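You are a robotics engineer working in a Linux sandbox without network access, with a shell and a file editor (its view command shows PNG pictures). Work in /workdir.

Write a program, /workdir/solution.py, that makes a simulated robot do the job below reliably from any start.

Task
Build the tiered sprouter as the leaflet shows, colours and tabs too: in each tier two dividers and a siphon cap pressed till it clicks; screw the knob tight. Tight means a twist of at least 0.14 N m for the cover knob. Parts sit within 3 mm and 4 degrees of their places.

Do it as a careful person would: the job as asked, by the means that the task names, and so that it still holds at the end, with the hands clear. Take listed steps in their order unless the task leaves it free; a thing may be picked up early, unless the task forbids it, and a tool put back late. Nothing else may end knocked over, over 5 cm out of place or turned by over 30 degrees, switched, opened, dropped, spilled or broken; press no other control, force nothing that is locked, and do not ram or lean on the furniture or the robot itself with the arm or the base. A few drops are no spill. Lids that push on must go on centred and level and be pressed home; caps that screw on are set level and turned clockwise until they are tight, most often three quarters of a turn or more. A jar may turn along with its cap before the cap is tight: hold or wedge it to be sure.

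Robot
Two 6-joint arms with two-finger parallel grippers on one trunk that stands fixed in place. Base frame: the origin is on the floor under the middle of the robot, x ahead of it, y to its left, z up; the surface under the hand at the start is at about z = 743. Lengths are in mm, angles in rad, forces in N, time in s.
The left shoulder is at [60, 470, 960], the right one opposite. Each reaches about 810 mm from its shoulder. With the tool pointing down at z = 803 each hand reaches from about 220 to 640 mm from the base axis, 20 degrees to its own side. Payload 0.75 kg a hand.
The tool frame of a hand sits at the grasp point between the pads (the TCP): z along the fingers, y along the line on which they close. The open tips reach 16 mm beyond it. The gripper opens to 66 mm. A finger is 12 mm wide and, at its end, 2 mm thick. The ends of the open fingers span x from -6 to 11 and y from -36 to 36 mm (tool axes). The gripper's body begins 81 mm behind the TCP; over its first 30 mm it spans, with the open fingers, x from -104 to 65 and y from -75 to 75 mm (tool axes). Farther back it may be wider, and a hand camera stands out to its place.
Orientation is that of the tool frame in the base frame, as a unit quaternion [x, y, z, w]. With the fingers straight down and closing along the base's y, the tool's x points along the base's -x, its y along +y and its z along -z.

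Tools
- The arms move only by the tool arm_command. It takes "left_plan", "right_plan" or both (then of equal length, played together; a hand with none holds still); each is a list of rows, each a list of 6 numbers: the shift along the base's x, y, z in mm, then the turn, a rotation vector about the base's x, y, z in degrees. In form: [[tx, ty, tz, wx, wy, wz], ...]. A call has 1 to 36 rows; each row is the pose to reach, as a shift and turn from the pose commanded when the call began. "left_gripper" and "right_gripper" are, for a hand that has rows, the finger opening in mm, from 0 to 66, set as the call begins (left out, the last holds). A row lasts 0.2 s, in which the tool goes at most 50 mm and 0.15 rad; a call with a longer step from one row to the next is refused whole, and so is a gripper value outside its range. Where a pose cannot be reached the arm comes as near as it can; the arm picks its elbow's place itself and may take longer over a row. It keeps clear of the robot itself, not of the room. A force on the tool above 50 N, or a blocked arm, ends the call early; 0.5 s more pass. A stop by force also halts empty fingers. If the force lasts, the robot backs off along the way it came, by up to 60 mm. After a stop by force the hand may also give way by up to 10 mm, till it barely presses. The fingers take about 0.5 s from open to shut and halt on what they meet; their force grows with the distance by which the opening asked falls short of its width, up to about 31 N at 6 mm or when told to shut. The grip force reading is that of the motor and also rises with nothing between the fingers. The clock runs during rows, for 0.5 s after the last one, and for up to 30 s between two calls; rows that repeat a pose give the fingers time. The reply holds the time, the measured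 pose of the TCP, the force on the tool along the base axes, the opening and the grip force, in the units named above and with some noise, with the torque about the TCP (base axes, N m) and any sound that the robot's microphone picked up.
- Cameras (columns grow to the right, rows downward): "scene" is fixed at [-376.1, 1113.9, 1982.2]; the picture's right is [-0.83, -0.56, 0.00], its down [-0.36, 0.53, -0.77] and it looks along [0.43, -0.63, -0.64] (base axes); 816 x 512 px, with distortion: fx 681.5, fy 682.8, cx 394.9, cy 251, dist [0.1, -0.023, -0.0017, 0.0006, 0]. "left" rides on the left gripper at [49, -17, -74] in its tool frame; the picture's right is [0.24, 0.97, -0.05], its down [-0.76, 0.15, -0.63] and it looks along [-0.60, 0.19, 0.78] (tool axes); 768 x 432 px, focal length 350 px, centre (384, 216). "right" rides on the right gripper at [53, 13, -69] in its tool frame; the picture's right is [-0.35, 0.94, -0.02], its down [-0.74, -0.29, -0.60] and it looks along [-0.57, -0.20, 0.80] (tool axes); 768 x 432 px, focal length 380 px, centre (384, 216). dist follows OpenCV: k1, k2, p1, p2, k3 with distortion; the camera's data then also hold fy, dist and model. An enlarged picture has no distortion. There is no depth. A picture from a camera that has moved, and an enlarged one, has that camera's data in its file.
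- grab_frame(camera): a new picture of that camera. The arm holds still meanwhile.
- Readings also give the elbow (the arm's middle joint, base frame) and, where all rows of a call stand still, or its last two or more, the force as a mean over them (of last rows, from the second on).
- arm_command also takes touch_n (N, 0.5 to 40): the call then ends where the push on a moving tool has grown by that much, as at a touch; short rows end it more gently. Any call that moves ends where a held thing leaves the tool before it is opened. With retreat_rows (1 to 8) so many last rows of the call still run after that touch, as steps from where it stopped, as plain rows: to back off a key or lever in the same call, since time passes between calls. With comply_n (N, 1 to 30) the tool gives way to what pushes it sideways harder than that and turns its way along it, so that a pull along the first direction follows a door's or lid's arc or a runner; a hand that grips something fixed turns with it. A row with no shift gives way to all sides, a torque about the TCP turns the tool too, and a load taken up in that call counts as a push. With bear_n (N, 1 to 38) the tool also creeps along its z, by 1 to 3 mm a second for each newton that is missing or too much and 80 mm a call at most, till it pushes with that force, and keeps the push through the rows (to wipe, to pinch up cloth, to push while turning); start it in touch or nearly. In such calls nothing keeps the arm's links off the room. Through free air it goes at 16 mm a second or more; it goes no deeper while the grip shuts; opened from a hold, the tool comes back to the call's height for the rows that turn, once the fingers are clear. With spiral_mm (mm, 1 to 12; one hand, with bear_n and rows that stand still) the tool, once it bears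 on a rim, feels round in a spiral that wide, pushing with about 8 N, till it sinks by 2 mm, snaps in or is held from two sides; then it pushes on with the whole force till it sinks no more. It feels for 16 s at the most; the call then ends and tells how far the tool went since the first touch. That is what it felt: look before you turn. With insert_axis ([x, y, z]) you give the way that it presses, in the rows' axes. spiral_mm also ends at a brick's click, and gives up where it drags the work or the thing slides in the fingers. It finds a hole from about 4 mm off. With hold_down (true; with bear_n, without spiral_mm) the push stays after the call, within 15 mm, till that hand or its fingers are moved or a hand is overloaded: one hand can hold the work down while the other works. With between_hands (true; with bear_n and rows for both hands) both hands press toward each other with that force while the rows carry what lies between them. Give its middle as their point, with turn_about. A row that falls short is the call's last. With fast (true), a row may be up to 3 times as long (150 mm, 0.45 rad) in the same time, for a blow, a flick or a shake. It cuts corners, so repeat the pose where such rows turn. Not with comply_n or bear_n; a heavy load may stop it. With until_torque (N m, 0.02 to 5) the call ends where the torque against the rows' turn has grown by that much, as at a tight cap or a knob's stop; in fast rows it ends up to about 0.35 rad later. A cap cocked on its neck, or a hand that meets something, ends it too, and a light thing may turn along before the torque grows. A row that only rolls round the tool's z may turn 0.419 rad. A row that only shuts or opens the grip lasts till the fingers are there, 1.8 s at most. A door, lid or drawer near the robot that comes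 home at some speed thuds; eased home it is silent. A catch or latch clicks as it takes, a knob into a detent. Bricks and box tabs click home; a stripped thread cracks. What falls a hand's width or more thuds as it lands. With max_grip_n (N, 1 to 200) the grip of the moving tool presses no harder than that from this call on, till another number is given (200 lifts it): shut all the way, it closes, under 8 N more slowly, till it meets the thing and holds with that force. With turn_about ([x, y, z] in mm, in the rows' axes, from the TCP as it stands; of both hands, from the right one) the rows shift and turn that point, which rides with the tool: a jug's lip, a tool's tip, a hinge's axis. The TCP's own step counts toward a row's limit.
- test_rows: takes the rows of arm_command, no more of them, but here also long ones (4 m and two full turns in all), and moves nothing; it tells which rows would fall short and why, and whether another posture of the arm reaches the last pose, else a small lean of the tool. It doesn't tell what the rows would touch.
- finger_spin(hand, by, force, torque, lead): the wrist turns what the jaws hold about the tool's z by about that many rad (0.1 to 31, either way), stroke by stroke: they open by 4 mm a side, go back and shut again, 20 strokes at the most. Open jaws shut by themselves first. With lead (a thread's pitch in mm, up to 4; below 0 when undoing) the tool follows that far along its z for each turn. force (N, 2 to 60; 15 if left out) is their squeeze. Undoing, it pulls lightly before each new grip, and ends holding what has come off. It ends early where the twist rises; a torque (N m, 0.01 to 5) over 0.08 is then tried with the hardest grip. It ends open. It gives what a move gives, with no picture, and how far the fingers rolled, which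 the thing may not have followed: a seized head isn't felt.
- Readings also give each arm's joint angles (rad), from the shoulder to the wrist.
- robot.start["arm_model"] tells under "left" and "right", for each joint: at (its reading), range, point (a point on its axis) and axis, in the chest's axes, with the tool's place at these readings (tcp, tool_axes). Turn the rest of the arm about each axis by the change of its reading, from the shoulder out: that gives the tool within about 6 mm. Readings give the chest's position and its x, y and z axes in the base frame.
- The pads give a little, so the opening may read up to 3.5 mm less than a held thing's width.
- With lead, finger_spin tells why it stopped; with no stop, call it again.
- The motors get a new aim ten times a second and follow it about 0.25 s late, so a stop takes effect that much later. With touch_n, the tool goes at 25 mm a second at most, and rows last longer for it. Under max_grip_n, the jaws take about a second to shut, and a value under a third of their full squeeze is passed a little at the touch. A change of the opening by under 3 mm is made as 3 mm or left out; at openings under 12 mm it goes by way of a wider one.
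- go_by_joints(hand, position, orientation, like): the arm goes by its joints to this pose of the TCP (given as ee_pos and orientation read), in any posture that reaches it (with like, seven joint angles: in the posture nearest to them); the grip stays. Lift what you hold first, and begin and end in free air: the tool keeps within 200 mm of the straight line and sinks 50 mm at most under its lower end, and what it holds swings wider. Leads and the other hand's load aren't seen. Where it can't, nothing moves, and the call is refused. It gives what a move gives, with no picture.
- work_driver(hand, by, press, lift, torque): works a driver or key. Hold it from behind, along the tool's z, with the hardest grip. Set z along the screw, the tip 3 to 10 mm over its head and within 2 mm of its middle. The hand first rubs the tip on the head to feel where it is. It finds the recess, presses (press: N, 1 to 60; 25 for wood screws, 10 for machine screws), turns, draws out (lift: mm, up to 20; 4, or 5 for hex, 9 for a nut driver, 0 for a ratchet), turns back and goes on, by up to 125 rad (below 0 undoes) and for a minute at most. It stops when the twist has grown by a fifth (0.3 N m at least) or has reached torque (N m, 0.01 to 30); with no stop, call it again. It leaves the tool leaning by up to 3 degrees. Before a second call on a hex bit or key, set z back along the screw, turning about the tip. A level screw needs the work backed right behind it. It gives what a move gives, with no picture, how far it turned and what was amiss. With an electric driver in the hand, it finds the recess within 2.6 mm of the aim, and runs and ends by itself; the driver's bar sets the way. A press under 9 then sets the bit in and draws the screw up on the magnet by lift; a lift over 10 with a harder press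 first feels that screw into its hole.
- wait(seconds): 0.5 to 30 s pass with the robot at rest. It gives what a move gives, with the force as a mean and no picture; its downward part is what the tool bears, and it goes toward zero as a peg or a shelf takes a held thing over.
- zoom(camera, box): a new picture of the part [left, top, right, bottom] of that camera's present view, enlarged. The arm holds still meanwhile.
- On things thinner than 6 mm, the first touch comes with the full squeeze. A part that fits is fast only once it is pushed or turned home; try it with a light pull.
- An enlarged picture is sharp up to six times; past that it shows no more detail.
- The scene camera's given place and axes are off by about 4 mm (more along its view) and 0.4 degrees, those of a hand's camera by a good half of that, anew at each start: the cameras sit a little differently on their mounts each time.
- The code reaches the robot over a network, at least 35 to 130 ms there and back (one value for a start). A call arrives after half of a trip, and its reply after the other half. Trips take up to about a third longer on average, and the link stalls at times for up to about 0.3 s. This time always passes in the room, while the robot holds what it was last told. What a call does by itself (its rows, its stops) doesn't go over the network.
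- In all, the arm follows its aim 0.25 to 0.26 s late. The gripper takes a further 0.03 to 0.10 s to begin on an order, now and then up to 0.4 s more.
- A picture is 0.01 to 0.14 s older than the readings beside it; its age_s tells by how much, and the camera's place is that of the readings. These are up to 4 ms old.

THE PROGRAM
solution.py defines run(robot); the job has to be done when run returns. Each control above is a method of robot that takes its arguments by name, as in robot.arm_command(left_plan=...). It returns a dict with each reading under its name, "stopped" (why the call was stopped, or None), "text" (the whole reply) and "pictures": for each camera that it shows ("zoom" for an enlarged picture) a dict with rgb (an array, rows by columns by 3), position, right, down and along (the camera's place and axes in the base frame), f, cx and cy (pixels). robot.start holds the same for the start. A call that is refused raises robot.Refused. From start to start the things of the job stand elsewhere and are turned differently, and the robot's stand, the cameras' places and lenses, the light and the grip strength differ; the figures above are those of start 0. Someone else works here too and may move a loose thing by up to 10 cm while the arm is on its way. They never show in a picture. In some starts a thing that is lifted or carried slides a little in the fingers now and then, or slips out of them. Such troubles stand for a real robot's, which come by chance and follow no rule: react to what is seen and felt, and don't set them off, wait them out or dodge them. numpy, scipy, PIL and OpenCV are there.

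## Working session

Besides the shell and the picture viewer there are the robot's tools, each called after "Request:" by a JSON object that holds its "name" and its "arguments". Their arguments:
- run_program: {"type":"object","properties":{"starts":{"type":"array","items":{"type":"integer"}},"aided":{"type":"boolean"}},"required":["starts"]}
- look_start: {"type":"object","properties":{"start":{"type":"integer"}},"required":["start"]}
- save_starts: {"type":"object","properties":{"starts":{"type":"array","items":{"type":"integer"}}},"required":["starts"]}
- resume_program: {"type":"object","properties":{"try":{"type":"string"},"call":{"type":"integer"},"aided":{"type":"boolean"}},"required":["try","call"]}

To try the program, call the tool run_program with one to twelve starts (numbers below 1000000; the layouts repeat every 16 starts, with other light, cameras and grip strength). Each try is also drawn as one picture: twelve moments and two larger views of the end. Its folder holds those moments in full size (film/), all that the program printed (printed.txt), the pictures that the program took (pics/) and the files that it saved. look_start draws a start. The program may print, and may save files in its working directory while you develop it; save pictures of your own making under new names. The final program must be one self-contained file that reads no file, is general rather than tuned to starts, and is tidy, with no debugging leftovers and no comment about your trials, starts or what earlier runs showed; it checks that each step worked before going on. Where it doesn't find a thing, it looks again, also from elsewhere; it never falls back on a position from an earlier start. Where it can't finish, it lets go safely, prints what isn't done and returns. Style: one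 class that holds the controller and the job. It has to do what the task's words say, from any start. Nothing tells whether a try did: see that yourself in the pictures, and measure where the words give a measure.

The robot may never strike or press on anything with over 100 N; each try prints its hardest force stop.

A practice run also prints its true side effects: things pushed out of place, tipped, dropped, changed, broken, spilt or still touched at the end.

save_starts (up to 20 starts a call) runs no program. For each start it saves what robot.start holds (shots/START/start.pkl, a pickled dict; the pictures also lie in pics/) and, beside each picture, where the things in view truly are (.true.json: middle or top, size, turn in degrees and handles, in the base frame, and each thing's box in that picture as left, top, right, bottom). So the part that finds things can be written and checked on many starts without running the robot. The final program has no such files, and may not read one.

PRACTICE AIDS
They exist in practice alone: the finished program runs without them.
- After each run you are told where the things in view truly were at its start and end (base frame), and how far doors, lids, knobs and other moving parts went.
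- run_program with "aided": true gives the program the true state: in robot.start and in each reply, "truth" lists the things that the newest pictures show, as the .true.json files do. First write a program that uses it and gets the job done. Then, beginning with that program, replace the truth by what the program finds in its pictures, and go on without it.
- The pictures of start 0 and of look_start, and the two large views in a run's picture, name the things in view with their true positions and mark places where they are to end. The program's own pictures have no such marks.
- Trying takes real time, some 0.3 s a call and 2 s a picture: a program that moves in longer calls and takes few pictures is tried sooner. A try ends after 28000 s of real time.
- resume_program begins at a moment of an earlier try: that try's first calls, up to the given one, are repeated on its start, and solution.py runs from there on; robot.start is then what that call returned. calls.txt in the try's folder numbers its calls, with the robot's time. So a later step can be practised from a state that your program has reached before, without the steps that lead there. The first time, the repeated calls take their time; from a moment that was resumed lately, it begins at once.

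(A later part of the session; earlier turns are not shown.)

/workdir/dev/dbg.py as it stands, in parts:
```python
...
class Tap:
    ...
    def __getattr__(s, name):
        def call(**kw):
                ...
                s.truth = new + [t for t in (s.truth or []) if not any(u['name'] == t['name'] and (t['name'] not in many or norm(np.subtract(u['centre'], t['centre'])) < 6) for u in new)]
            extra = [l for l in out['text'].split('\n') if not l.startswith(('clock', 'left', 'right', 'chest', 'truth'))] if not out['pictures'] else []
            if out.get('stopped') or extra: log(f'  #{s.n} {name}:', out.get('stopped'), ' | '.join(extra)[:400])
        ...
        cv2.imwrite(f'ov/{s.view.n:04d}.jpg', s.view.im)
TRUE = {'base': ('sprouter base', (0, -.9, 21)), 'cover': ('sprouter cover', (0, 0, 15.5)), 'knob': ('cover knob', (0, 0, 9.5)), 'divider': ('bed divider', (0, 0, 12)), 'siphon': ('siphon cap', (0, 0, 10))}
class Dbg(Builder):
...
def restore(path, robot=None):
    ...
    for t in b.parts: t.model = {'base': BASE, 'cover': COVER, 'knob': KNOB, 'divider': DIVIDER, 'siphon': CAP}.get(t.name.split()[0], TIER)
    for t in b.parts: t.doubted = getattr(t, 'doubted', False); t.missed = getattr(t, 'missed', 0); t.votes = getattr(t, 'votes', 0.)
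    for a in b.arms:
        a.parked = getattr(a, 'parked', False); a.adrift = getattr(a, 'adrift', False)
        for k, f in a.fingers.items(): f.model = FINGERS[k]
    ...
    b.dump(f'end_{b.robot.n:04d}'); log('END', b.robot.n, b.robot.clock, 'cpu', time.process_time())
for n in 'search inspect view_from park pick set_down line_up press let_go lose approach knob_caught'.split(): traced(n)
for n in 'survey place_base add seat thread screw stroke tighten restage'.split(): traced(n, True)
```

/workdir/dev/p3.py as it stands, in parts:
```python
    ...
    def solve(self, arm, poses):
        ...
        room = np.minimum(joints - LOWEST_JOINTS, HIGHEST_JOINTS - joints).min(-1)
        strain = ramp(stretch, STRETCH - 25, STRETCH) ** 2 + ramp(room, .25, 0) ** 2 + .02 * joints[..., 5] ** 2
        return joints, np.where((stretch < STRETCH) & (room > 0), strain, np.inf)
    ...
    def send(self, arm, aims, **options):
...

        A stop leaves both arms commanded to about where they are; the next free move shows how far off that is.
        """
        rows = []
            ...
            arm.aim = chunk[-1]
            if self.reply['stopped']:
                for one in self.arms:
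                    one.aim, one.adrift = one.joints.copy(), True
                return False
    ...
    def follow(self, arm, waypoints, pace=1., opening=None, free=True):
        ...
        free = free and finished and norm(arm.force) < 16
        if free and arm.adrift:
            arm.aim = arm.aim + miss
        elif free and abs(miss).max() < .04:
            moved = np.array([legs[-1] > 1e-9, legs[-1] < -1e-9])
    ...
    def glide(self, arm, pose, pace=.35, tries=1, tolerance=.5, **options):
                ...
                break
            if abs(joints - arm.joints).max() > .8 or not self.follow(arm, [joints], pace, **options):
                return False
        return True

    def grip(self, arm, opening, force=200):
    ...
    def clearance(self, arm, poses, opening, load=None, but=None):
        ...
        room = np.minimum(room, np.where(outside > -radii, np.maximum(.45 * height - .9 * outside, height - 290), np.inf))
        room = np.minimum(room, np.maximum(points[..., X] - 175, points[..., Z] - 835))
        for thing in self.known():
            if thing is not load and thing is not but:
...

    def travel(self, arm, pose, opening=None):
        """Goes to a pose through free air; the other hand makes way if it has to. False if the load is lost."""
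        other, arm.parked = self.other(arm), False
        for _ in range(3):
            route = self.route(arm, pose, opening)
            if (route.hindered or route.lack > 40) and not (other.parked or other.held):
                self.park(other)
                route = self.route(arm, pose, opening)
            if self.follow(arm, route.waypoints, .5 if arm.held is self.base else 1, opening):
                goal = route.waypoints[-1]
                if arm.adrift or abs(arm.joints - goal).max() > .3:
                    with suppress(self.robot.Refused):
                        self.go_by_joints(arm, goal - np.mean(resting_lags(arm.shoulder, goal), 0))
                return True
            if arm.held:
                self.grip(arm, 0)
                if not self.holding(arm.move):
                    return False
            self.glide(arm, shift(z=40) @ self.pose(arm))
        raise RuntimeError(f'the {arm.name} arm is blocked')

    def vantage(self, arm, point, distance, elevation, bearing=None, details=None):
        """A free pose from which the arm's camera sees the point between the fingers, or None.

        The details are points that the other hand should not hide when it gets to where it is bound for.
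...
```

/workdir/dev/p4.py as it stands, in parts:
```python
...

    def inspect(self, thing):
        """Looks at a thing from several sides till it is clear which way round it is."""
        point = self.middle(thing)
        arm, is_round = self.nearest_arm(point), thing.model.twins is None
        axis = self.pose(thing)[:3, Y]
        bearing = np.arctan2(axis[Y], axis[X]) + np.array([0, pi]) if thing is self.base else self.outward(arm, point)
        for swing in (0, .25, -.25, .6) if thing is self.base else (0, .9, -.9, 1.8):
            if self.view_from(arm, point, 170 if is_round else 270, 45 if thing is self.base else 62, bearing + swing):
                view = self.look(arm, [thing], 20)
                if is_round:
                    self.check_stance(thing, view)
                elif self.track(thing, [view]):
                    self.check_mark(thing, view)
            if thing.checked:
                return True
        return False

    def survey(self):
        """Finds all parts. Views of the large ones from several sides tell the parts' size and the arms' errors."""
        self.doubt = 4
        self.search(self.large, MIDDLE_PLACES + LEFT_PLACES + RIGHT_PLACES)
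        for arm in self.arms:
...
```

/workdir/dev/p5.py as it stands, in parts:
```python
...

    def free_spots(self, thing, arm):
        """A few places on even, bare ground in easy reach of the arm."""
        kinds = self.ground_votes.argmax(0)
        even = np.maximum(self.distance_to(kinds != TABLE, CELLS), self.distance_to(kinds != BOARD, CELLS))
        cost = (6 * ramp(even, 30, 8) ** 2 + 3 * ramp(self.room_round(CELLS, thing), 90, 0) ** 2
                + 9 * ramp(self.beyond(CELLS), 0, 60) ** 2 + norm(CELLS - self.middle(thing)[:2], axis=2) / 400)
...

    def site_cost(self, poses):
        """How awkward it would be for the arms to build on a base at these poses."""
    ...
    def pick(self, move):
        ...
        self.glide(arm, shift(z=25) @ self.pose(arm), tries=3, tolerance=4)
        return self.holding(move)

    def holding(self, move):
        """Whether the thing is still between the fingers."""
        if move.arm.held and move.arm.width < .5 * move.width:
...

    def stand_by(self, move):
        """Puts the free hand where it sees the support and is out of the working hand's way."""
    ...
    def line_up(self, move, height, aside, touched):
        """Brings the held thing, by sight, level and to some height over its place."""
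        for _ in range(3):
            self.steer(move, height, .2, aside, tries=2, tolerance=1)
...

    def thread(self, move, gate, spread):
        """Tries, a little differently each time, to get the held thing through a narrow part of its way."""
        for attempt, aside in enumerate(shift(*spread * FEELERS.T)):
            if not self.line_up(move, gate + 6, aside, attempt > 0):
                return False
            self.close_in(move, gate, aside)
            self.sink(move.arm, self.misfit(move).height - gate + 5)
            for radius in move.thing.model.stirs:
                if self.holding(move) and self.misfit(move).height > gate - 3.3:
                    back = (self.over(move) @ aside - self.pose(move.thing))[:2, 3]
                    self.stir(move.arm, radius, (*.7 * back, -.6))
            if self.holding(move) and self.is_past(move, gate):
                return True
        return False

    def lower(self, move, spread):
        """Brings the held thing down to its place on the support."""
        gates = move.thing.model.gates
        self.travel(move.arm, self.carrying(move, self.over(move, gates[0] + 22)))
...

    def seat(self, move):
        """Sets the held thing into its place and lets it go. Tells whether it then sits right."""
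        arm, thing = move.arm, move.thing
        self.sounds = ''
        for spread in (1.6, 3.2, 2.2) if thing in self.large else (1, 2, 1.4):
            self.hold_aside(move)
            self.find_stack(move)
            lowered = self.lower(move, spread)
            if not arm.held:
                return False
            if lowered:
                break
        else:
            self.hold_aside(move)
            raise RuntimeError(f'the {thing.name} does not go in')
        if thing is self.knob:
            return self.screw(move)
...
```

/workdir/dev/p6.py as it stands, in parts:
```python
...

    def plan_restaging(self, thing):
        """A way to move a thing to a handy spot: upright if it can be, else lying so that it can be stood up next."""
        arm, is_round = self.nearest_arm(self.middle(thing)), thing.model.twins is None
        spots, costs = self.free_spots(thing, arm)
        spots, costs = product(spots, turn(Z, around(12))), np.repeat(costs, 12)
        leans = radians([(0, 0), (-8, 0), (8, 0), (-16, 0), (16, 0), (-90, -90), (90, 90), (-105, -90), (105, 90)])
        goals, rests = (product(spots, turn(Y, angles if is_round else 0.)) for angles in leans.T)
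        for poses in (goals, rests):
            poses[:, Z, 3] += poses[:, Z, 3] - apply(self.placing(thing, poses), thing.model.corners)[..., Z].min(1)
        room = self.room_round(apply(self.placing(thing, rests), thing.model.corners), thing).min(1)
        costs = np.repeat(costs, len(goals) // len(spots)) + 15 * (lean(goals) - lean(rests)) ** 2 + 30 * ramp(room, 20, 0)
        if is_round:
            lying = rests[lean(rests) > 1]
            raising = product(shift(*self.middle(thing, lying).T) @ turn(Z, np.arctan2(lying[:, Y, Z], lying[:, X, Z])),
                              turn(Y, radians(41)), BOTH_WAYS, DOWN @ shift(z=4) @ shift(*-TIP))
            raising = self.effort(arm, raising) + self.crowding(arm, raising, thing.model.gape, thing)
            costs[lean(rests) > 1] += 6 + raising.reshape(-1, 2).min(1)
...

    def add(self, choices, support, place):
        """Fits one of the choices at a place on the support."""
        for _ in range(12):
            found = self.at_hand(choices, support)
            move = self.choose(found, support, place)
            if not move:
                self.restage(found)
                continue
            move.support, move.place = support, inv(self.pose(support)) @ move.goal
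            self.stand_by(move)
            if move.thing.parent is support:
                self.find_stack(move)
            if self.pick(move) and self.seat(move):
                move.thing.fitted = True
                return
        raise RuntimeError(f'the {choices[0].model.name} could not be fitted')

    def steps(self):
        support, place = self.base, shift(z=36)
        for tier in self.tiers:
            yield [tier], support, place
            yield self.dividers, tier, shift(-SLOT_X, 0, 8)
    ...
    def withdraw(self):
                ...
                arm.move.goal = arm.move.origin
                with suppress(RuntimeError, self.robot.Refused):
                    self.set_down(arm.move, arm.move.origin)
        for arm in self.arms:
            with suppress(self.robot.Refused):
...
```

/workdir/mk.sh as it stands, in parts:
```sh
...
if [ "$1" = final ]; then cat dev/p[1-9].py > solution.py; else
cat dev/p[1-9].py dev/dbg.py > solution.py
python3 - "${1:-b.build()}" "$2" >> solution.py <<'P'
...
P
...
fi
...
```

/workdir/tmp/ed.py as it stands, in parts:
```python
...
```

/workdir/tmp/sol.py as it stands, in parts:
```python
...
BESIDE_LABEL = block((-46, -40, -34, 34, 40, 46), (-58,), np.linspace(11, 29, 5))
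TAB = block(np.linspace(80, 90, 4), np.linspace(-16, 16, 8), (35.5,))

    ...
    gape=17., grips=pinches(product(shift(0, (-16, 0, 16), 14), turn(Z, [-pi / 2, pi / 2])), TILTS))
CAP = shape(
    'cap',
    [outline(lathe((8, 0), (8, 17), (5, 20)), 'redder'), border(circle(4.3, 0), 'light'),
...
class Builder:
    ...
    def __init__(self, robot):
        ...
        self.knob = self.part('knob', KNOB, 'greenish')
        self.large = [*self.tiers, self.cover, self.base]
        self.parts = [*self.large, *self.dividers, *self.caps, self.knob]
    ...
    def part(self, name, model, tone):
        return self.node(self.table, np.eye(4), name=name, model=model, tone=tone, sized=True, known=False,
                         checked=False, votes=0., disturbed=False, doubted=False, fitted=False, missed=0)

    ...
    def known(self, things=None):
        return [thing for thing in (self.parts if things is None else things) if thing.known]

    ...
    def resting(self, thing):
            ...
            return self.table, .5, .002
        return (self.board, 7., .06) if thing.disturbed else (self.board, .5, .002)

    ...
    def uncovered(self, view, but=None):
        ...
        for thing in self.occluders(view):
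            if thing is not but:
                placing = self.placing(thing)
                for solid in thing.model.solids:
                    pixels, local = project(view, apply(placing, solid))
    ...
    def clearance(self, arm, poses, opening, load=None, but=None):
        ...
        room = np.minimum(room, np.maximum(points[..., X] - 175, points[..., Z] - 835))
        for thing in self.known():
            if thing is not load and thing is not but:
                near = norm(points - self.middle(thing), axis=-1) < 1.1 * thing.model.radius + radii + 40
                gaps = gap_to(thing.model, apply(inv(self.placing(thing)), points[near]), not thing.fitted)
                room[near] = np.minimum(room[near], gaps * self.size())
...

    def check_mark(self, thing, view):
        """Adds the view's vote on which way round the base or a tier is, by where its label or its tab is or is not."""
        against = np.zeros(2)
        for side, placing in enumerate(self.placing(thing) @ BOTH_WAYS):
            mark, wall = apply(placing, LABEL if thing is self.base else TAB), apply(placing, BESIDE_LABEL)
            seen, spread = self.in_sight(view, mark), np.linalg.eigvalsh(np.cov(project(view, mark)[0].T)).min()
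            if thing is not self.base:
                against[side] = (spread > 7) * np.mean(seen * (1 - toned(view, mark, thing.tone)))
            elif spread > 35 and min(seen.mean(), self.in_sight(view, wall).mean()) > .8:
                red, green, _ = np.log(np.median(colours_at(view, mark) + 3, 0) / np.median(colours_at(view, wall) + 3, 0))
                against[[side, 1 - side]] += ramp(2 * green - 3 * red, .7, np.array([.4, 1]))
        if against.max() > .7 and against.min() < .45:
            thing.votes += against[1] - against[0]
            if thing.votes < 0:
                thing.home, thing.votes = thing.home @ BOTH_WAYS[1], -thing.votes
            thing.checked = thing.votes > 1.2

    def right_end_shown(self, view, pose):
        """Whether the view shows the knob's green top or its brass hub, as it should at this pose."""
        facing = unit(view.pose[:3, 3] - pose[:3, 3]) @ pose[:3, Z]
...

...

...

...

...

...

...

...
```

```bash
cd /workdir; cp -r dev tmp/dev_042; cat > tmp/e.py <<'E'
from ed import *
P3,P4,P5,P6='dev/p3.py','dev/p4.py','dev/p5.py','dev/p6.py'
sub(P3,"strain = ramp(stretch, STRETCH - 25, STRETCH) ** 2 +","strain = 2.5 * ramp(stretch, STRETCH - 28, STRETCH) ** 2 +")
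sub(P3,"""        A stop leaves both arms commanded to about where they are; the next free move shows how far off that is.
""","""        A stop leaves both arms commanded to about where they are, and a row that falls short does so to this arm; the
        next free move shows how far off that is.
""")
sub(P3,"""            if self.reply['stopped']:
                for one in self.arms:
""","""            if self.reply['stopped'] or 'out of reach' in self.reply['text']:
                for one in self.arms if self.reply['stopped'] else [arm]:
""")
sub(P3,"""        if free and arm.adrift:
            arm.aim = arm.aim + miss
""","""        if free and (arm.adrift or (abs(miss).max() > .05 and arm.held is not self.base)):
            arm.aim, arm.adrift = arm.aim + miss, True
""")
sub(P3,"""            if abs(joints - arm.joints).max() > .8 or not self.follow(arm, [joints], pace, **options):
                return False
        return True
""","""            if abs(joints - arm.joints).max() < .8:
                self.follow(arm, [joints], pace, **options)
            if self.reply['stopped']:
                break
""")
sub(P3,"""        room = np.minimum(room, np.maximum(points[..., X] - 175, points[..., Z] - 835))
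""","""        pedestal = (abs(points - arm.shoulder * (1, 1, 0)) - (108, 74, 892)).max(-1)
        room = np.min([room, pedestal, np.maximum(points[..., X] - 177, points[..., Z] - 837)], 0)
""")
method(P3,'travel','''
    def travel(self, arm, pose, opening=None):
        """Goes to a pose through free air; the other hand makes way if it has to. False if the load is lost."""
        other, arm.parked = self.other(arm), False
        for attempt in range(3):
            route = self.route(arm, pose, opening)
            if (attempt or route.hindered or route.lack > 40) and not (other.parked or other.held):
                self.park(other)
                route = self.route(arm, pose, opening)
            goal = route.waypoints[-1]
            finished = self.follow(arm, route.waypoints, .5 if arm.held is self.base else 1, opening)
            if not self.reply['stopped'] and (finished or attempt == 2 or abs(arm.joints - goal).max() < .2):
                for joints in (goal, arm.joints):
                    with suppress(self.robot.Refused):
                        if arm.adrift:
                            self.go_by_joints(arm, joints - np.mean(resting_lags(arm.shoulder, joints), 0))
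                return True
            if arm.held:
                self.grip(arm, 0)
                if not self.holding(arm.move):
                    return False
            self.glide(arm, shift(z=40) @ self.pose(arm))
        raise RuntimeError(f'the {arm.name} arm is blocked')
''')
method(P4,'inspect','''
    def inspect(self, thing):
        """Looks at a thing from several sides till it is clear which way round it is."""
        near, is_round = self.nearest_arm(self.middle(thing)), thing.model.twins is None
        for arm, swing in ((near, 0), (near, .9), (near, -.9), (self.other(near), 0), (near, 1.8), (self.other(near), .9)):
            point = self.middle(thing)
            bearing, elevation = self.outward(arm, point) + swing, 62
            if thing is self.base:
                across = self.pose(thing)[:3, Y] * np.sign(self.pose(thing)[:3, Y] @ (point - arm.shoulder))
                point, bearing, elevation = point - 58 * across, np.arctan2(across[Y], across[X]) + swing / 3, 45
            if self.view_from(arm, point, 170 if is_round else 260, elevation, bearing):
                view = self.look(arm, [thing], 20)
                if is_round:
                    self.check_stance(thing, view)
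                elif self.track(thing, [view]):
                    self.check_mark(thing, view)
            if thing.checked:
                return True
        self.lose(thing)
        return False
''')
method(P5,'thread','''
    def thread(self, move, gate, spread):
        """Tries, a little differently each time, to get the held thing through a narrow part of its way."""
        for attempt, aside in enumerate(shift(*spread * FEELERS.T)):
            if not self.line_up(move, gate + 6, aside, attempt > 0):
                return False
            self.close_in(move, gate, aside)
            self.sink(move.arm, self.misfit(move).height - gate + 5)
            for depth, radius in zip((3.3, 2.6, 2.6, 2.6), (*move.thing.model.stirs, 0)):
                if not self.holding(move):
                    return False
                if (self.misfit(move).height < gate - depth or not radius) and self.is_past(move, gate):
                    return True
                if radius:
                    back = (self.over(move) @ aside - self.pose(move.thing))[:2, 3]
                    self.stir(move.arm, radius, (*.7 * back, -.6))
        return False
''')
sub(P5,'''        """Brings the held thing, by sight, level and to some height over its place."""
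''','''        """Brings the held thing, by sight, level and to some height over its place. False if it is lost or stays askew."""
''')
sub(P5,"""                break
        return self.holding(move)

    def close_in""","""                break
        return self.holding(move) and self.misfit(move).lean < .08

    def close_in""")
sub(P5,'''    def seat(self, move):
        """Sets the held thing into its place and lets it go. Tells whether it then sits right."""
        arm, thing = move.arm, move.thing
        self.sounds = ''
        for spread in (1.6, 3.2, 2.2) if thing in self.large else (1, 2, 1.4):
            self.hold_aside(move)
            self.find_stack(move)
            lowered = self.lower(move, spread)
            if not arm.held:
                return False
            if lowered:
                break
        else:
            self.hold_aside(move)
            raise RuntimeError(f'the {thing.name} does not go in')
''','''    def seat(self, move, spread):
        """Sets the held thing into its place, or back on the ground if it won't go in. Tells whether it sits right."""
        arm, thing = move.arm, move.thing
        self.sounds = ''
        self.hold_aside(move)
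        self.find_stack(move)
        if not (arm.held and self.lower(move, spread * (1.6 if thing in self.large else 1))):
            if arm.held:
                self.hold_aside(move)
            self.put_back(arm)
            return False
''')
sub(P5,'''    def free_spots(self, thing, arm):
        """A few places on even, bare ground in easy reach of the arm."""
        kinds = self.ground_votes.argmax(0)
        even = np.maximum(self.distance_to(kinds != TABLE, CELLS), self.distance_to(kinds != BOARD, CELLS))
''','''    def evenness(self, points):
        """How far the bare table or the bare board reaches round the points."""
        return np.max([self.distance_to(self.ground_votes.argmax(0) != kind, points) for kind in (TABLE, BOARD)], 0)

    def free_spots(self, thing, arm):
        """A few places on even, bare ground in easy reach of the arm."""
        kinds, even = self.ground_votes.argmax(0), self.evenness(CELLS)
''')
sub(P5,'''    def site_cost(self, poses):''','''    def resting_places(self, thing, arm):
        """Poses in which to let a thing go on the ground, those into which it settles from them, and their costs."""
        spots, costs = self.free_spots(thing, arm)
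        leans = radians([(0, 0), (-8, 0), (8, 0), (-16, 0), (16, 0), (-90, -90), (90, 90), (-105, -90), (105, 90)])
        leans = leans if thing.model.twins is None else leans[:1]
        goals, rests = (product(spots, turn(Z, around(12)), turn(Y, angles)) for angles in leans.T)
        for poses in (goals, rests):
            poses[:, Z, 3] += poses[:, Z, 3] - apply(self.placing(thing, poses), thing.model.corners)[..., Z].min(1)
        points = apply(self.placing(thing, rests), np.vstack([thing.model.corners * share for share in (.35, .7, 1)]))
        return goals, rests, (np.repeat(costs, 12 * len(leans)) + 15 * (lean(goals) - lean(rests)) ** 2
                              + 30 * ramp(self.room_round(points, thing).min(1), 20, 0)
                              + 10 * ramp(self.evenness(points).min(1), 10, 0))

    def site_cost(self, poses):''')
sub(P5,'''    def stand_by(self, move):''','''    def put_back(self, arm):
        """Sets what the arm holds down where it came from; a divider, whose rack is narrow, goes on bare ground."""
        if arm.held:
            move = arm.move
            move.goal = move.origin
            if move.thing.model is DIVIDER:
                goals, _, costs = self.resting_places(move.thing, arm)
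                costs += self.effort(arm, goals @ move.grip) + self.crowding(arm, goals @ move.grip, move.gape, move.thing)
                move.goal = goals[costs.argmin()]
            self.set_down(move, move.goal)

    def stand_by(self, move):''')
method(P6,'plan_restaging','''
    def plan_restaging(self, thing):
        """A way to move a thing to a handy spot: upright if it can be, else lying so that it can be stood up next."""
        arm = self.nearest_arm(self.middle(thing))
        goals, rests, costs = self.resting_places(thing, arm)
        if thing.model.twins is None:
            lying = rests[lean(rests) > 1]
            raising = product(shift(*self.middle(thing, lying).T) @ turn(Z, np.arctan2(lying[:, Y, Z], lying[:, X, Z])),
                              turn(Y, radians(41)), BOTH_WAYS, DOWN @ shift(z=4) @ shift(*-TIP))
            raising = self.effort(arm, raising) + self.crowding(arm, raising, thing.model.gape, thing)
            costs[lean(rests) > 1] += 6 + raising.reshape(-1, 2).min(1)
        move = self.plan(thing, goals, costs, 50)
        if move:
            move.rest = rests[abs(goals - move.goal).sum((1, 2)).argmin()]
        return move
''')
method(P6,'add','''
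    def add(self, choices, support, place):
        """Fits one of the choices at a place on the support, feeling round more widely after a failure."""
        spreads = [1, 1.4, 2, 1, 1.4]
        for _ in range(14):
            found = self.at_hand(choices, support)
            move = self.choose(found, support, place)
            if not move:
                self.restage(found)
                continue
            move.support, move.place = support, inv(self.pose(support)) @ move.goal
            self.stand_by(move)
            if move.thing.parent is support:
                self.find_stack(move)
            if self.pick(move) and self.seat(move, spreads.pop(0)):
                move.thing.fitted = True
                return
            if not spreads:
                break
        raise RuntimeError(f'the {choices[0].model.name} could not be fitted')
''')
sub(P6,"""            if arm.held:
                arm.move.goal = arm.move.origin
                with suppress(RuntimeError, self.robot.Refused):
                    self.set_down(arm.move, arm.move.origin)
""","""            with suppress(RuntimeError, self.robot.Refused):
                self.put_back(arm)
""")
sub('dev/dbg.py',"""if not l.startswith(('clock', 'left', 'right', 'chest', 'truth'))] if""","""if not l.startswith(('clock', 'left_', 'right_', 'left joints', 'right joints', 'chest', 'truth', 'stopped'))] if""")
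E
PYTHONPATH=tmp python3 tmp/e.py; grep -n "self.glide(\|self.steer(" dev/p[3-6].py | grep "if \|return\| and \| or " ; ./mk.sh; cd tmp; python3 - <<'E'
from vw import *
import cv2
b,m=restore('../runs/042_start40/snap/0377.pkl'); v=view(b,'../runs/042_start40',377)
d=b.right.held; b.track_held(d,[v]); v.pose=b.pose(v.arm.camera)
ims=[]
for sx in (-2,2):
    y,z=np.meshgrid(np.arange(-55,55,.1),np.arange(28,-4,-.1))
    P=apply(b.placing(d),np.c_[y.ravel()*0+sx,y.ravel(),z.ravel()]); px=project(v,P)[0].reshape(*y.shape,2).astype('f4')
    ims.append(cv2.remap(v.rgb,px,None,cv2.INTER_LINEAR))
cv2.imwrite('a.png',np.vstack(ims)[...,::-1]*1.4)
E
```

```text
dev/p5.py:265:        return self.glide(move.arm, self.carrying(move, self.over(move, height) @ aside), pace, **options)
  #[377] l divider 3: q 0.60 sc 0.67 sh 0.86 su 12 at [357.  72. 872.] err [3.8 6.9 0.6] yaw 0.8 tilt 1.6/1
  searched  #[377] l divider 3: q 0.86 sc 0.82 sh 0.84 su 23 at [355.  73. 873.] err [2.2 8.5 1.9] yaw 2.4 tilt 8.7/1[ WARN:0@0.953] global loadsave.cpp:1063 imwrite_ Unsupported depth image for selected encoder is fallbacked to CV_8U.
```

View /workdir/tmp/a.png

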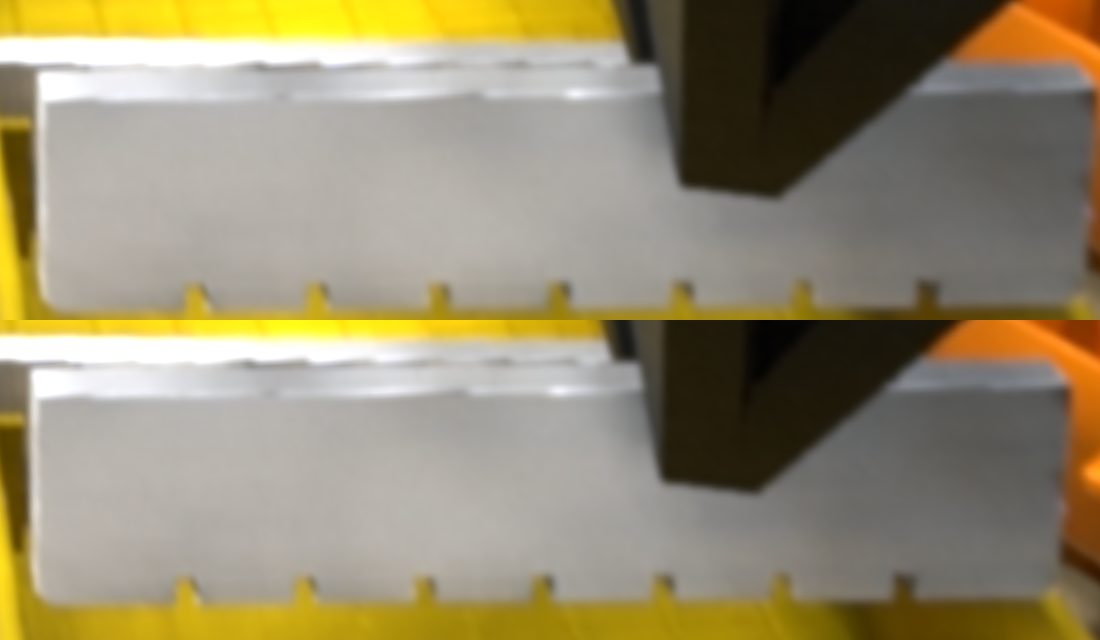

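```bash
cd /workdir; cat > tmp/e.py <<'E'
from ed import *
P1,P2,P3,P4,P5,P6=[f'dev/p{k}.py' for k in range(1,7)]
sub(P1,"""CAP = shape(
""","""FALLEN = shape(
    'fallen divider',
    [outline(block((-12, 12), (-51.3, 51.3), (0, 4)), sure=False), border(rounded(12, 51.3, .01, 4))],
    [block((-12, 12), (-51.3, 51.3), (0, 4))],
    stances=[shift(z=9), shift(z=9) @ turn(Y, .7), shift(z=9) @ turn(Y, -.7), shift(z=41)], twins=UPRIGHT[None], cell=2.,
    yaws=around(120)[:60], across=24., gape=36.,
    grips=pinches(product(shift(0, (-42, -30, 30, 42), .5), turn(Z, [-pi / 2, pi / 2])), (-8, 0, 8)))
CAP = shape(
""")
sub(P1,"""TAB = block(""","""NOTCHES = block((-11,), np.linspace(-36, 36, 7), (4,))
LYING = shift(-12, 0, 2) @ turn(Y, pi / 2)
TAB = block(""")
sub(P2,"""        self.large = [""","""        self.fallen = self.part('fallen divider', FALLEN, 'white')
        self.large = [""")
sub(P2,"""(self.parts if things is None else things)""","""([*self.parts, self.fallen] if things is None else things)""")
sub(P2,"""        return (self.board, 7., .06) if""","""        if thing is self.fallen:
            return self.board, 14., .25
        return (self.board, 7., .06) if""")
sub(P2,"""            if thing is not but:
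                placing = self.placing(thing)
                for solid""","""            if thing is not but and not (but is self.fallen and thing.model is TIER):
                placing = self.placing(thing)
                for solid""")
sub(P3,"""points[near]), not thing.fitted)""","""points[near]), not (thing.fitted or reaching_in))""")
sub(P3,"""        for thing in self.known():
            if thing is not load and""","""        reaching_in = but is self.fallen
        for thing in self.known():
            if thing is not load and""")
method(P4,'check_mark','''
    def check_mark(self, thing, view):
        """Adds the view's vote on which way round a thing is, by where its label, tab or notches are or are not."""
        against = np.zeros(2)
        for side, placing in enumerate(self.placing(thing) @ BOTH_WAYS):
            mark = apply(placing, LABEL if thing is self.base else NOTCHES if thing is self.fallen else TAB)
            seen, spread = self.in_sight(view, mark), np.linalg.eigvalsh(np.cov(project(view, mark)[0].T)).min()
            if thing.model is TIER:
                against[side] = (spread > 7) * np.mean(seen * (1 - toned(view, mark, thing.tone)))
            elif thing is self.fallen and seen.sum() > 3:
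                levels = [tone_measures(colours_at(view, mark[seen] + aside * placing[:3, Y])[None], 'white')[1]
                          for aside in (-4, 4, -1, 0, 1)]
                against[side] = ramp(np.median(np.min(levels[:2], 0) - np.min(levels[2:], 0)), .12, .04)
            elif thing is self.base and spread > 35 and seen.mean() > .8:
                wall = apply(placing, BESIDE_LABEL)
                red, green, _ = np.log(np.median(colours_at(view, mark) + 3, 0) / np.median(colours_at(view, wall) + 3, 0))
                if self.in_sight(view, wall).mean() > .8:
                    against[[side, 1 - side]] += ramp(2 * green - 3 * red, .7, np.array([.4, 1]))
        if against.max() > .7 and against.min() < .45:
            thing.votes += against[1] - against[0]
            if thing.votes < 0:
                thing.home, thing.votes = thing.home @ BOTH_WAYS[1], -thing.votes
            thing.checked = thing.votes > 1.2
''')
sub(P4,"170 if is_round else 260","260 if thing in self.large else 170")
sub(P5,"""        if model.twins is not None or lean(pose) < .3:
            return self.sized(model.grips) @ shift(*-TIP), np.full(len(model.grips), model.across * self.size())
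""","""        if model.twins is not None or lean(pose) < .3:
            grips = self.sized(model.grips) @ shift(*-TIP)
            if thing.parent in self.arms:
                beside = apply(inv(self.pose(thing.parent)) @ pose @ grips, [TIP, (0, 0, -30)])[..., X] - TIP[X]
                grips = grips[abs(beside).min(1) > 40]
            return grips, np.full(len(grips), model.across * self.size())
""")
sub(P5,"def plan(self, thing, goals, costs=0., limit=25.):","def plan(self, thing, goals, costs=0., limit=25., but=None):")
sub(P5,"""to one of the goal poses, or None.""","""to one of the goal poses, with any free arm but one, or None.""")
sub(P5,"""for arm in self.arms for gape in set(gapes)]:""","""for arm in self.arms if not arm.held and arm is not but for gape in set(gapes)]:""")
method(P5,'pick','''
    def pick(self, move):
        """Takes the thing from the ground or the other hand. False if it has gone or isn't in the fingers."""
        arm, thing, giver = move.arm, move.thing, move.thing.parent
        pose = self.pose(thing) @ move.take
        up = unit((0, 0, 1) - pose[Z, Y] * pose[:3, Y])
        self.make_way(arm, pose)
        self.travel(arm, shift(*15 * up) @ pose @ shift(z=-42), OPEN)
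        for height in (24, 0):
            seen = self.track(thing, [self.look(arm, [thing])], (1.5, 1.5, .3, 0, 0, .02), .55)
            thing.doubted = bool(height) and not (seen or thing.doubted)
            if thing.doubted:
                self.lose(thing)
                return False
            self.glide(arm, shift(*height * up) @ self.pose(thing) @ move.take, tries=3, tolerance=.8, opening=move.gape)
        if norm((self.pose(thing) @ move.take - self.pose(arm))[:3, 3]) < 7:
            self.grip(arm, 0)
        if not max(.4 * move.width, move.width - 4) < arm.width < 1.05 * move.width + 2.8:
            self.grip(arm, move.gape)
            self.glide(arm, shift(*40 * up) @ self.pose(arm))
            self.lose(thing)
            return False
        arm.held, arm.move, move.origin, move.bias = thing, move, self.pose(thing), arm.bias.copy()
        self.put(thing, arm, self.pose(arm) @ inv(move.grip), GRASP, apply(self.pose(arm), TIP))
        if giver in self.arms:
            self.release(giver.move)
            giver.held = None
            self.glide(giver, self.pose(giver) @ shift(z=-50))
            self.park(giver)
        self.glide(arm, shift(z=25) @ self.pose(arm), tries=3, tolerance=4)
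        return self.holding(move)
''')
sub(P5,"        return self.glide(move.arm, self.carrying(move, self.over(move, height) @ aside)","        self.glide(move.arm, self.carrying(move, self.over(move, height) @ aside)")
sub(P6,'''    def choose(self, found, support, place):''','''    def plan_offer(self, taker):
        """A way for the other arm to take the fallen divider by its edges and hold its upper edge out to the taker."""
        goals = product(shift(*np.meshgrid((340, 410), np.arange(-240, 241, 60), np.arange(860, 1020, 50))),
                        turn(Z, around(12)), turn(Y, -pi / 4))
        takes = goals @ self.sized(LYING @ pinches(shift(z=14) @ turn(Z, pi / 2), 0)) @ shift(*-TIP)
        costs = (self.effort(taker, takes) + self.crowding(taker, takes, OPEN, self.fallen) + goals[:, Z, 3] / 100
                 + 3 * ramp(self.room_round(goals[:, :3, 3], self.fallen), 50, 0))
        return self.plan(self.fallen, goals, costs, 70, taker)

    def raise_divider(self, divider):
        """Looks for a divider that has fallen over, and stands it up again."""
        self.put(self.fallen, self.table, self.pose(divider), SKID)
        self.lose(self.fallen)
        if not self.find(self.fallen):
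            return
        if lean(self.pose(self.fallen) @ LYING) > .8:
            move = min(filter(None, map(self.plan_offer, self.arms)), key=lambda move: move.cost, default=None)
            if not (move and self.pick(move) and self.travel(move.arm, self.carrying(move, move.goal))):
                return
            self.track_held(self.fallen, [self.look(move.arm, [self.fallen])])
        holder, self.fallen.known = self.fallen.parent, False
        for _ in range(3):
            self.put(divider, holder, self.pose(self.fallen) @ self.sized(LYING), GRASP)
            if holder in self.arms:
                self.restage([divider])
            if not (self.left.held or self.right.held):
                return
        self.lose(divider)
        self.put_back(holder)

    def choose(self, found, support, place):''')
sub(P6,"""            if thing.disturbed or not self.known(loose):
                self.find(thing)
""","""            if (thing.disturbed or not self.known(loose)) and not self.find(thing) and thing.model is DIVIDER:
                self.raise_divider(thing)
""")
sub(P6,"""        spreads = [1, 1.4, 2, 1, 1.4]
""","""        spreads = [1, 1.4, 2, 1, 1.4]
        for thing in (*choices, self.fallen):
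            thing.missed = 0
""")
D='dev/dbg.py'
sub(D,"'siphon': ('siphon cap', (0, 0, 10))}","'siphon': ('siphon cap', (0, 0, 10)), 'fallen': ('bed divider', (0, 0, 2))}")
sub(D,"    for a in b.arms:\n        a.parked","    if not hasattr(b, 'fallen'): b.fallen = b.part('fallen divider', FALLEN, 'white')\n    b.fallen.model = FALLEN\n    for a in b.arms:\n        a.parked")
sub(D,"approach knob_caught'","approach knob_caught put_back'")
sub(D,"tighten restage'","tighten restage raise_divider'")
E
PYTHONPATH=tmp python3 tmp/e.py; ./mk.sh; cat tmp/vw.py; W=150 tmp/lg.sh 042_start53 349 357 2 | head -20; ls runs/042_start53/snap | grep -v '^[0-9]' | tr '\n' ' '
```

```text
import os,glob,sys,pickle,re; os.environ['OFFLINE']='1'
from sol import *
import sol
_c={}
def calls(d):
    if d not in _c:
        S=sorted(int(f[-8:-4]) for f in glob.glob(d+'/snap/[0-9]*.pkl')); P=sorted((f for f in glob.glob(d+'/pics/*.png') if not f.split('/')[-1].startswith('000_')),key=lambda f:int(f.split('/')[-1].split('_')[0]))
        assert len(S)==len(P),(len(S),len(P)); _c[d]=dict(zip(S,P))
    return _c[d]
def view(b,d,n):
    m=pickle.load(open(f'{d}/snap/{n:04d}.pkl','rb'))[1]; arm=b.left if m['arm']=='left' else b.right
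    rgb=cv2.GaussianBlur(cv2.imread(calls(d)[n])[...,::-1].astype('f4'),(0,0),.7)*arm.gains
    return Record(arm=arm,rgb=rgb,f=m['f'],centre=m['centre'],size=rgb.shape[1::-1],n=n,pose=b.pose(arm.camera))
  #349 arm_command: stopped in row 7 (right hand): the held thing left the tool; the commanded pose is now the measured one heard: thud | stopped in r
    !! lag [-573. -384.  690. -117. -288.  881.] [2.7 1.4 1.6]
    #350 grip (0,) w 0.0 N 18.5 F [2.6 0.8 0.5]
#350 t=551 lose divider 2
  #350 seat FAILED
#350 t=551 search ['divider 2'] .
#350 t=551 view_from right [528.07, -299.43, 748.76] 330 68
#353 t=554 view_from right [450.0, -300.0, 748.76] 330 68
#355 t=556 view_from right [540.0, -220.0, 748.76] 330 68
  #[357] r divider 2: q 0.28 sc 0.32 sh 1.00 su 3 at [ 791. -115.  764.] err [270.4 210.3   2. ] yaw 22.0 tilt 4.2/0
#357 t=560 view_from right [560.0, -390.0, 748.76] 330 68
add_0088.pkl add_0124.pkl add_0165.pkl add_0210.pkl add_0265.pkl add_0296.pkl add_0336.pkl add_0445.pkl add_0500.pkl add_0535.pkl add_0619.pkl end_0621.pkl place_base_0054.pkl restage_0216.pkl restage_0445.pkl restage_0619.pkl seat_0099.pkl seat_0134.pkl seat_0177.pkl seat_0244.pkl seat_0276.pkl seat_0308.pkl seat_0347.pkl seat_0409.pkl seat_0477.pkl seat_0511.pkl seat_0590.pkl survey_0002.pkl thread_0103.pkl thread_0138.pkl thread_0145.pkl thread_0181.pkl thread_0194.pkl thread_0248.pkl thread_0280.pkl thread_0312.pkl thread_0320.pkl thread_0413.pkl thread_0425.pkl thread_0481.pkl thread_0515.pkl thread_0594.pkl thread_0603.pkl 
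```

```bash
cd /workdir/tmp; ls ../runs/042_start53/snap | grep '^03[56]' | tr '\n' ' '; cat > t.py <<'E'
from vw import *
import cv2,time
os.makedirs('ov',exist_ok=True)
for n in (353,355,357,359):
    b,m=restore(f'../runs/042_start53/snap/{n:04d}.pkl'); v=view(b,'../runs/042_start53',n)
    t=time.time(); b.discover(v,[b.fallen]); print(n,b.fallen.known,time.time()-t)
    if hasattr(v,'im'): del v.im
    if b.fallen.known: b.track(b.fallen,[v]); b.check_mark(b.fallen,v)
    else: cv2.imwrite(f'ov/{n:04d}.jpg',v.rgb[...,::-1].astype('u1'))
E
python3 t.py | cut -c1-150; cd ..; python3 tmp/mont.py 2 750 tmp/ov/035{3,5,7,9}.jpg
```

```text
0353.pkl 0355.pkl 0357.pkl 0359.pkl 0361.pkl 0363.pkl 0365.pkl 0367.pkl 0369.pkl   #[353] r fallen divider: q 0.79 sc 0.85 sh 1.00 su 6 at [ 519. -366.  747.] err [ -4.  -10.1 -10.5] yaw 2.9 tilt 27.2/58
  #[353] r fallen divider: q 0.70 sc 0.78 sh 0.98 su 8 at [ 523. -372.  730.] err [ -0.3 -15.9 -27.1] yaw -11.9 tilt 44.3/58
  #[353] r fallen divider: q 0.78 sc 0.84 sh 1.00 su 2 at [ 519. -366.  747.] err [-4.2 -9.8 -9.8] yaw 2.9 tilt 27.7/58
353 True 5.599665641784668
  #[353] r fallen divider: q 0.81 sc 0.85 sh 1.00 su 0 at [ 519. -366.  746.] err [ -3.7 -10.4 -11.4] yaw 3.2 tilt 27.3/58
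    mark fallen divider 0.0 1.0  
  #[355] r fallen divider: q 0.83 sc 0.87 sh 1.00 su 8 at [ 527. -371.  738.] err [  4.3 -14.9 -19.5] yaw 2.4 tilt 24.8/58
  #[355] r fallen divider: q 0.68 sc 0.77 sh 0.95 su 8 at [ 531. -374.  731.] err [  7.5 -18.4 -25.7] yaw -13.1 tilt 43.5/58
  #[355] r fallen divider: q 0.83 sc 0.87 sh 1.00 su 3 at [ 526. -370.  740.] err [  2.8 -13.8 -16.9] yaw 2.0 tilt 26.2/58
355 True 6.034465789794922
  #[355] r fallen divider: q 0.82 sc 0.88 sh 1.00 su 0 at [ 528. -371.  736.] err [  4.8 -15.4 -20.6] yaw 2.8 tilt 25.3/58
    mark fallen divider 0.0 1.0  
  #[357] r fallen divider: q 0.60 sc 0.53 sh 1.00 su 24 at [ 733. -152.  818.] err [211.7 172.9  56.2] yaw 12.9 tilt 11.4/0
  #[357] r fallen divider: q 0.44 sc 0.49 sh 1.00 su 28 at [ 727. -153.  820.] err [205.7 172.4  57.7] yaw 14.4 tilt 18.6/0
  #[357] r fallen divider: q 0.66 sc 0.55 sh 0.58 su 4 at [ 771. -109.  753.] err [250.  216.1  -9.1] yaw -77.2 tilt 14.4/0
  #[357] r fallen divider: q 0.62 sc 0.65 sh 0.53 su 3 at [ 760. -110.  773.] err [239.4 215.3  11. ] yaw -74.3 tilt 57.0/0
357 False 5.292330980300903
  #[359] r fallen divider: q 0.89 sc 0.89 sh 1.00 su 5 at [ 516. -363.  755.] err [-7.2 -6.9 -2.5] yaw 0.7 tilt 29.5/58
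  #[359] r fallen divider: q 0.79 sc 0.84 sh 1.00 su 3 at [ 516. -364.  746.] err [ -7.5  -8.3 -11.4] yaw -3.4 tilt 34.8/58
  #[359] r fallen divider: q 0.85 sc 0.89 sh 1.00 su 1 at [ 516. -363.  754.] err [-7.2 -6.9 -2.5] yaw 0.5 tilt 30.4/58
359 True 4.600166320800781
  #[359] r fallen divider: q 0.84 sc 0.87 sh 1.00 su 0 at [ 516. -363.  754.] err [-7.2 -7.  -3.3] yaw 0.9 tilt 30.0/58
    mark fallen divider 0.0 1.0  
```

View /workdir/tmp/a.png

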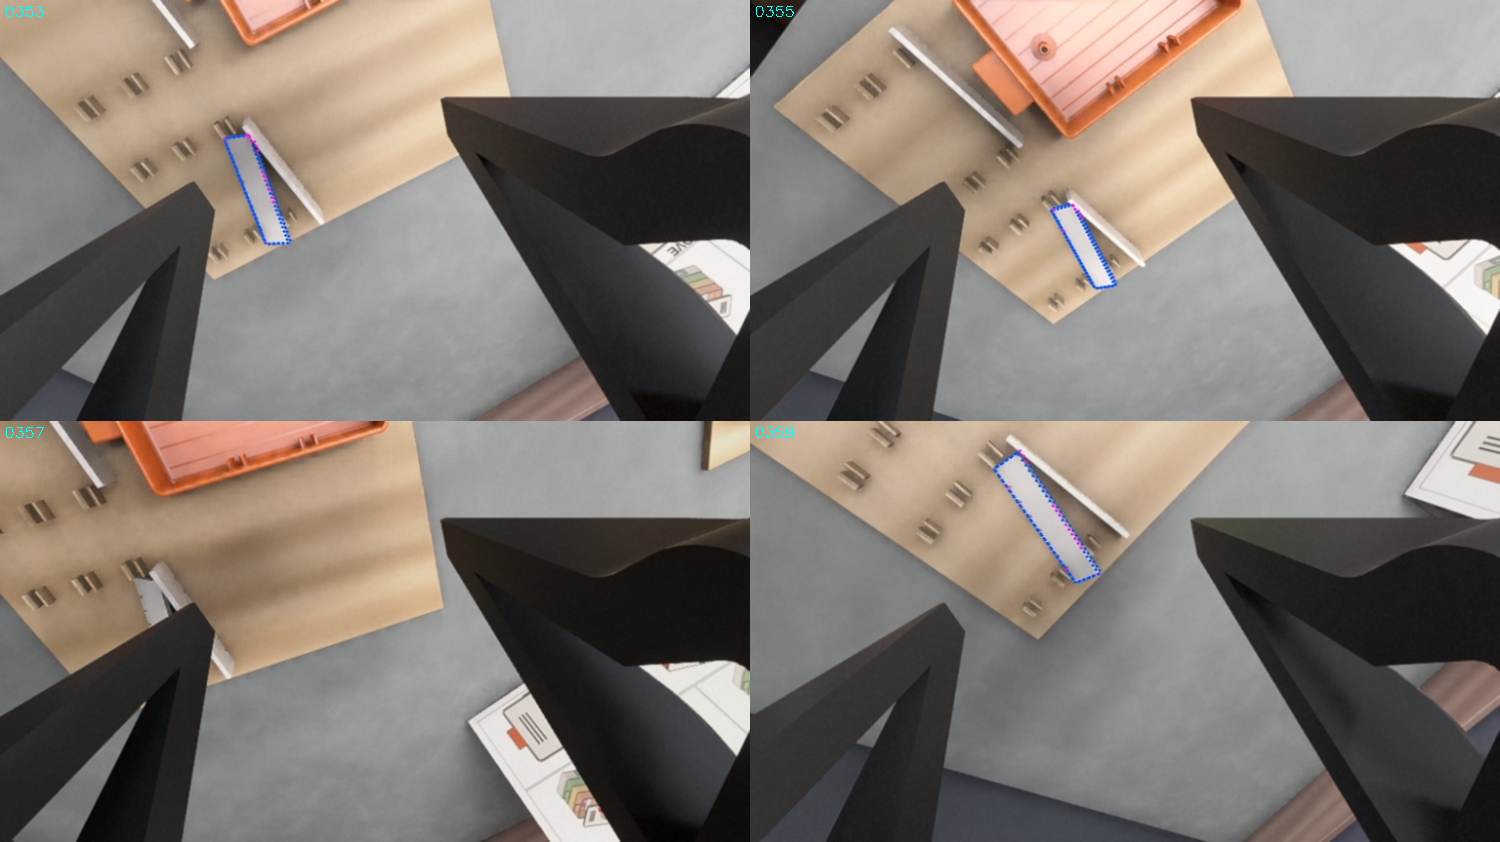

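```bash
cd /workdir; cat > tmp/e.py <<'E'
from ed import *
P1,P2,P3,P4,P5,P6=[f'dev/p{k}.py' for k in range(1,7)]
sub(P1,"(-42, -30, 30, 42)","(-44, -35, -26, 26, 35, 44)")
sub(P2,"fitted=False, missed=0)","fitted=False, missed=0, fumbles=0)")
sub(P5,'''to one of the goal poses, with any free arm but one, or None."""
''','''to one of the goal poses, with any free arm but one, or None.

        The more often a grip on the thing has failed, the more the choice varies.
        """
''')
sub(P5,"""            usable = np.flatnonzero(taking < best.cost)
""","""            taking += min(thing.fumbles, 3) * np.random.default_rng(thing.fumbles).random(len(takes))
            usable = np.flatnonzero(taking < best.cost)
""")
sub(P5,"""            self.glide(arm, shift(*40 * up) @ self.pose(arm))
""","""            self.glide(arm, shift(*40 * up) @ self.pose(arm))
            thing.fumbles += 1
""")
sub('dev/dbg.py',"t.votes = getattr(t, 'votes', 0.)","t.votes = getattr(t, 'votes', 0.); t.fumbles = getattr(t, 'fumbles', 0)")
E
PYTHONPATH=tmp python3 tmp/e.py; ./mk.sh "Tap.limit=600; b.seat(args[0],1); b.raise_divider(b.dividers[1]); b.add([b.dividers[1]],b.tiers[1],shift(SLOT_X,0,8))" runs/042_start53/snap/seat_0347.pkl
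```

```text
(no output)
```

Request:
{"name": "resume_program", "arguments": {"try": "042_start53", "call": 347, "aided": true}}

```text
start 53: the program ran to its end; ended at 1013 s after 253 calls; force stops 0; side effects: st fence3 is still touched; picture: runs/046_start53/film.png
truly, at the start (base frame, mm): sprouter base middle [417.0, 42.0, 763.0], turned -160.0 degrees; green tier middle [525.0, -186.0, 770.0], turned 85.0 degrees; bed divider middle [358.0, -305.0, 762.0], turned 86.0 degrees; bed divider middle [383.0, -342.0, 762.0], turned 83.0 degrees; yellow tier middle [405.0, 244.0, 771.0], turned -103.0 degrees; bed divider middle [339.0, -386.0, 762.0], turned -116.0 degrees; bed divider middle [521.0, -325.0, 762.0], turned 86.0 degrees; orange tier middle [386.0, -204.0, 770.0], turned -100.0 degrees; bed divider middle [516.0, -382.0, 762.0], turned -117.0 degrees; bed divider middle [483.0, -427.0, 762.0], turned 83.0 degrees; sprouter cover middle [546.0, 252.0, 766.0], turned 72.0 degrees; siphon cap middle [656.0, 403.0, 750.0], turned 12.0 degrees; siphon cap middle [657.0, 447.0, 750.0], turned -161.0 degrees; siphon cap middle [388.0, 375.0, 758.0], turned -83.0 degrees; cover knob middle [363.0, 449.0, 760.0], turned 88.0 degrees; divider board middle [449.0, -266.0, 751.0], turned -100.0 degrees
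truly, at the end (base frame, mm): sprouter base middle [373.0, 47.0, 763.0], turned 165.0 degrees; green tier middle [363.0, 48.0, 799.0], turned 165.0 degrees; bed divider middle [368.0, -304.0, 762.0], turned 87.0 degrees; yellow tier middle [380.0, 42.0, 834.0], turned -15.0 degrees; bed divider middle [392.0, 30.0, 862.0], turned -16.0 degrees; orange tier middle [394.0, -201.0, 770.0], turned -98.0 degrees; bed divider middle [535.0, -338.0, 766.0], turned 82.0 degrees; bed divider middle [347.0, 51.0, 834.0], turned 165.0 degrees; sprouter cover middle [546.0, 252.0, 766.0], turned 72.0 degrees; siphon cap middle [656.0, 403.0, 750.0], turned 12.0 degrees; siphon cap middle [657.0, 447.0, 750.0], turned -161.0 degrees; cover knob middle [363.0, 449.0, 760.0], turned 88.0 degrees; siphon board middle [473.0, 308.0, 746.0], turned -91.0 degrees; divider board middle [459.0, -262.0, 751.0], turned -98.0 degrees; sprouter leaflet middle [841.0, 74.0, 874.0], turned -79.0 degrees
, 'limit', 1e9): raise TimeoutError('call limit')
                                          ^^^^^^^^^^^^^^^^^^^^^^^^^^^^^^^^
TimeoutError: call limit
```

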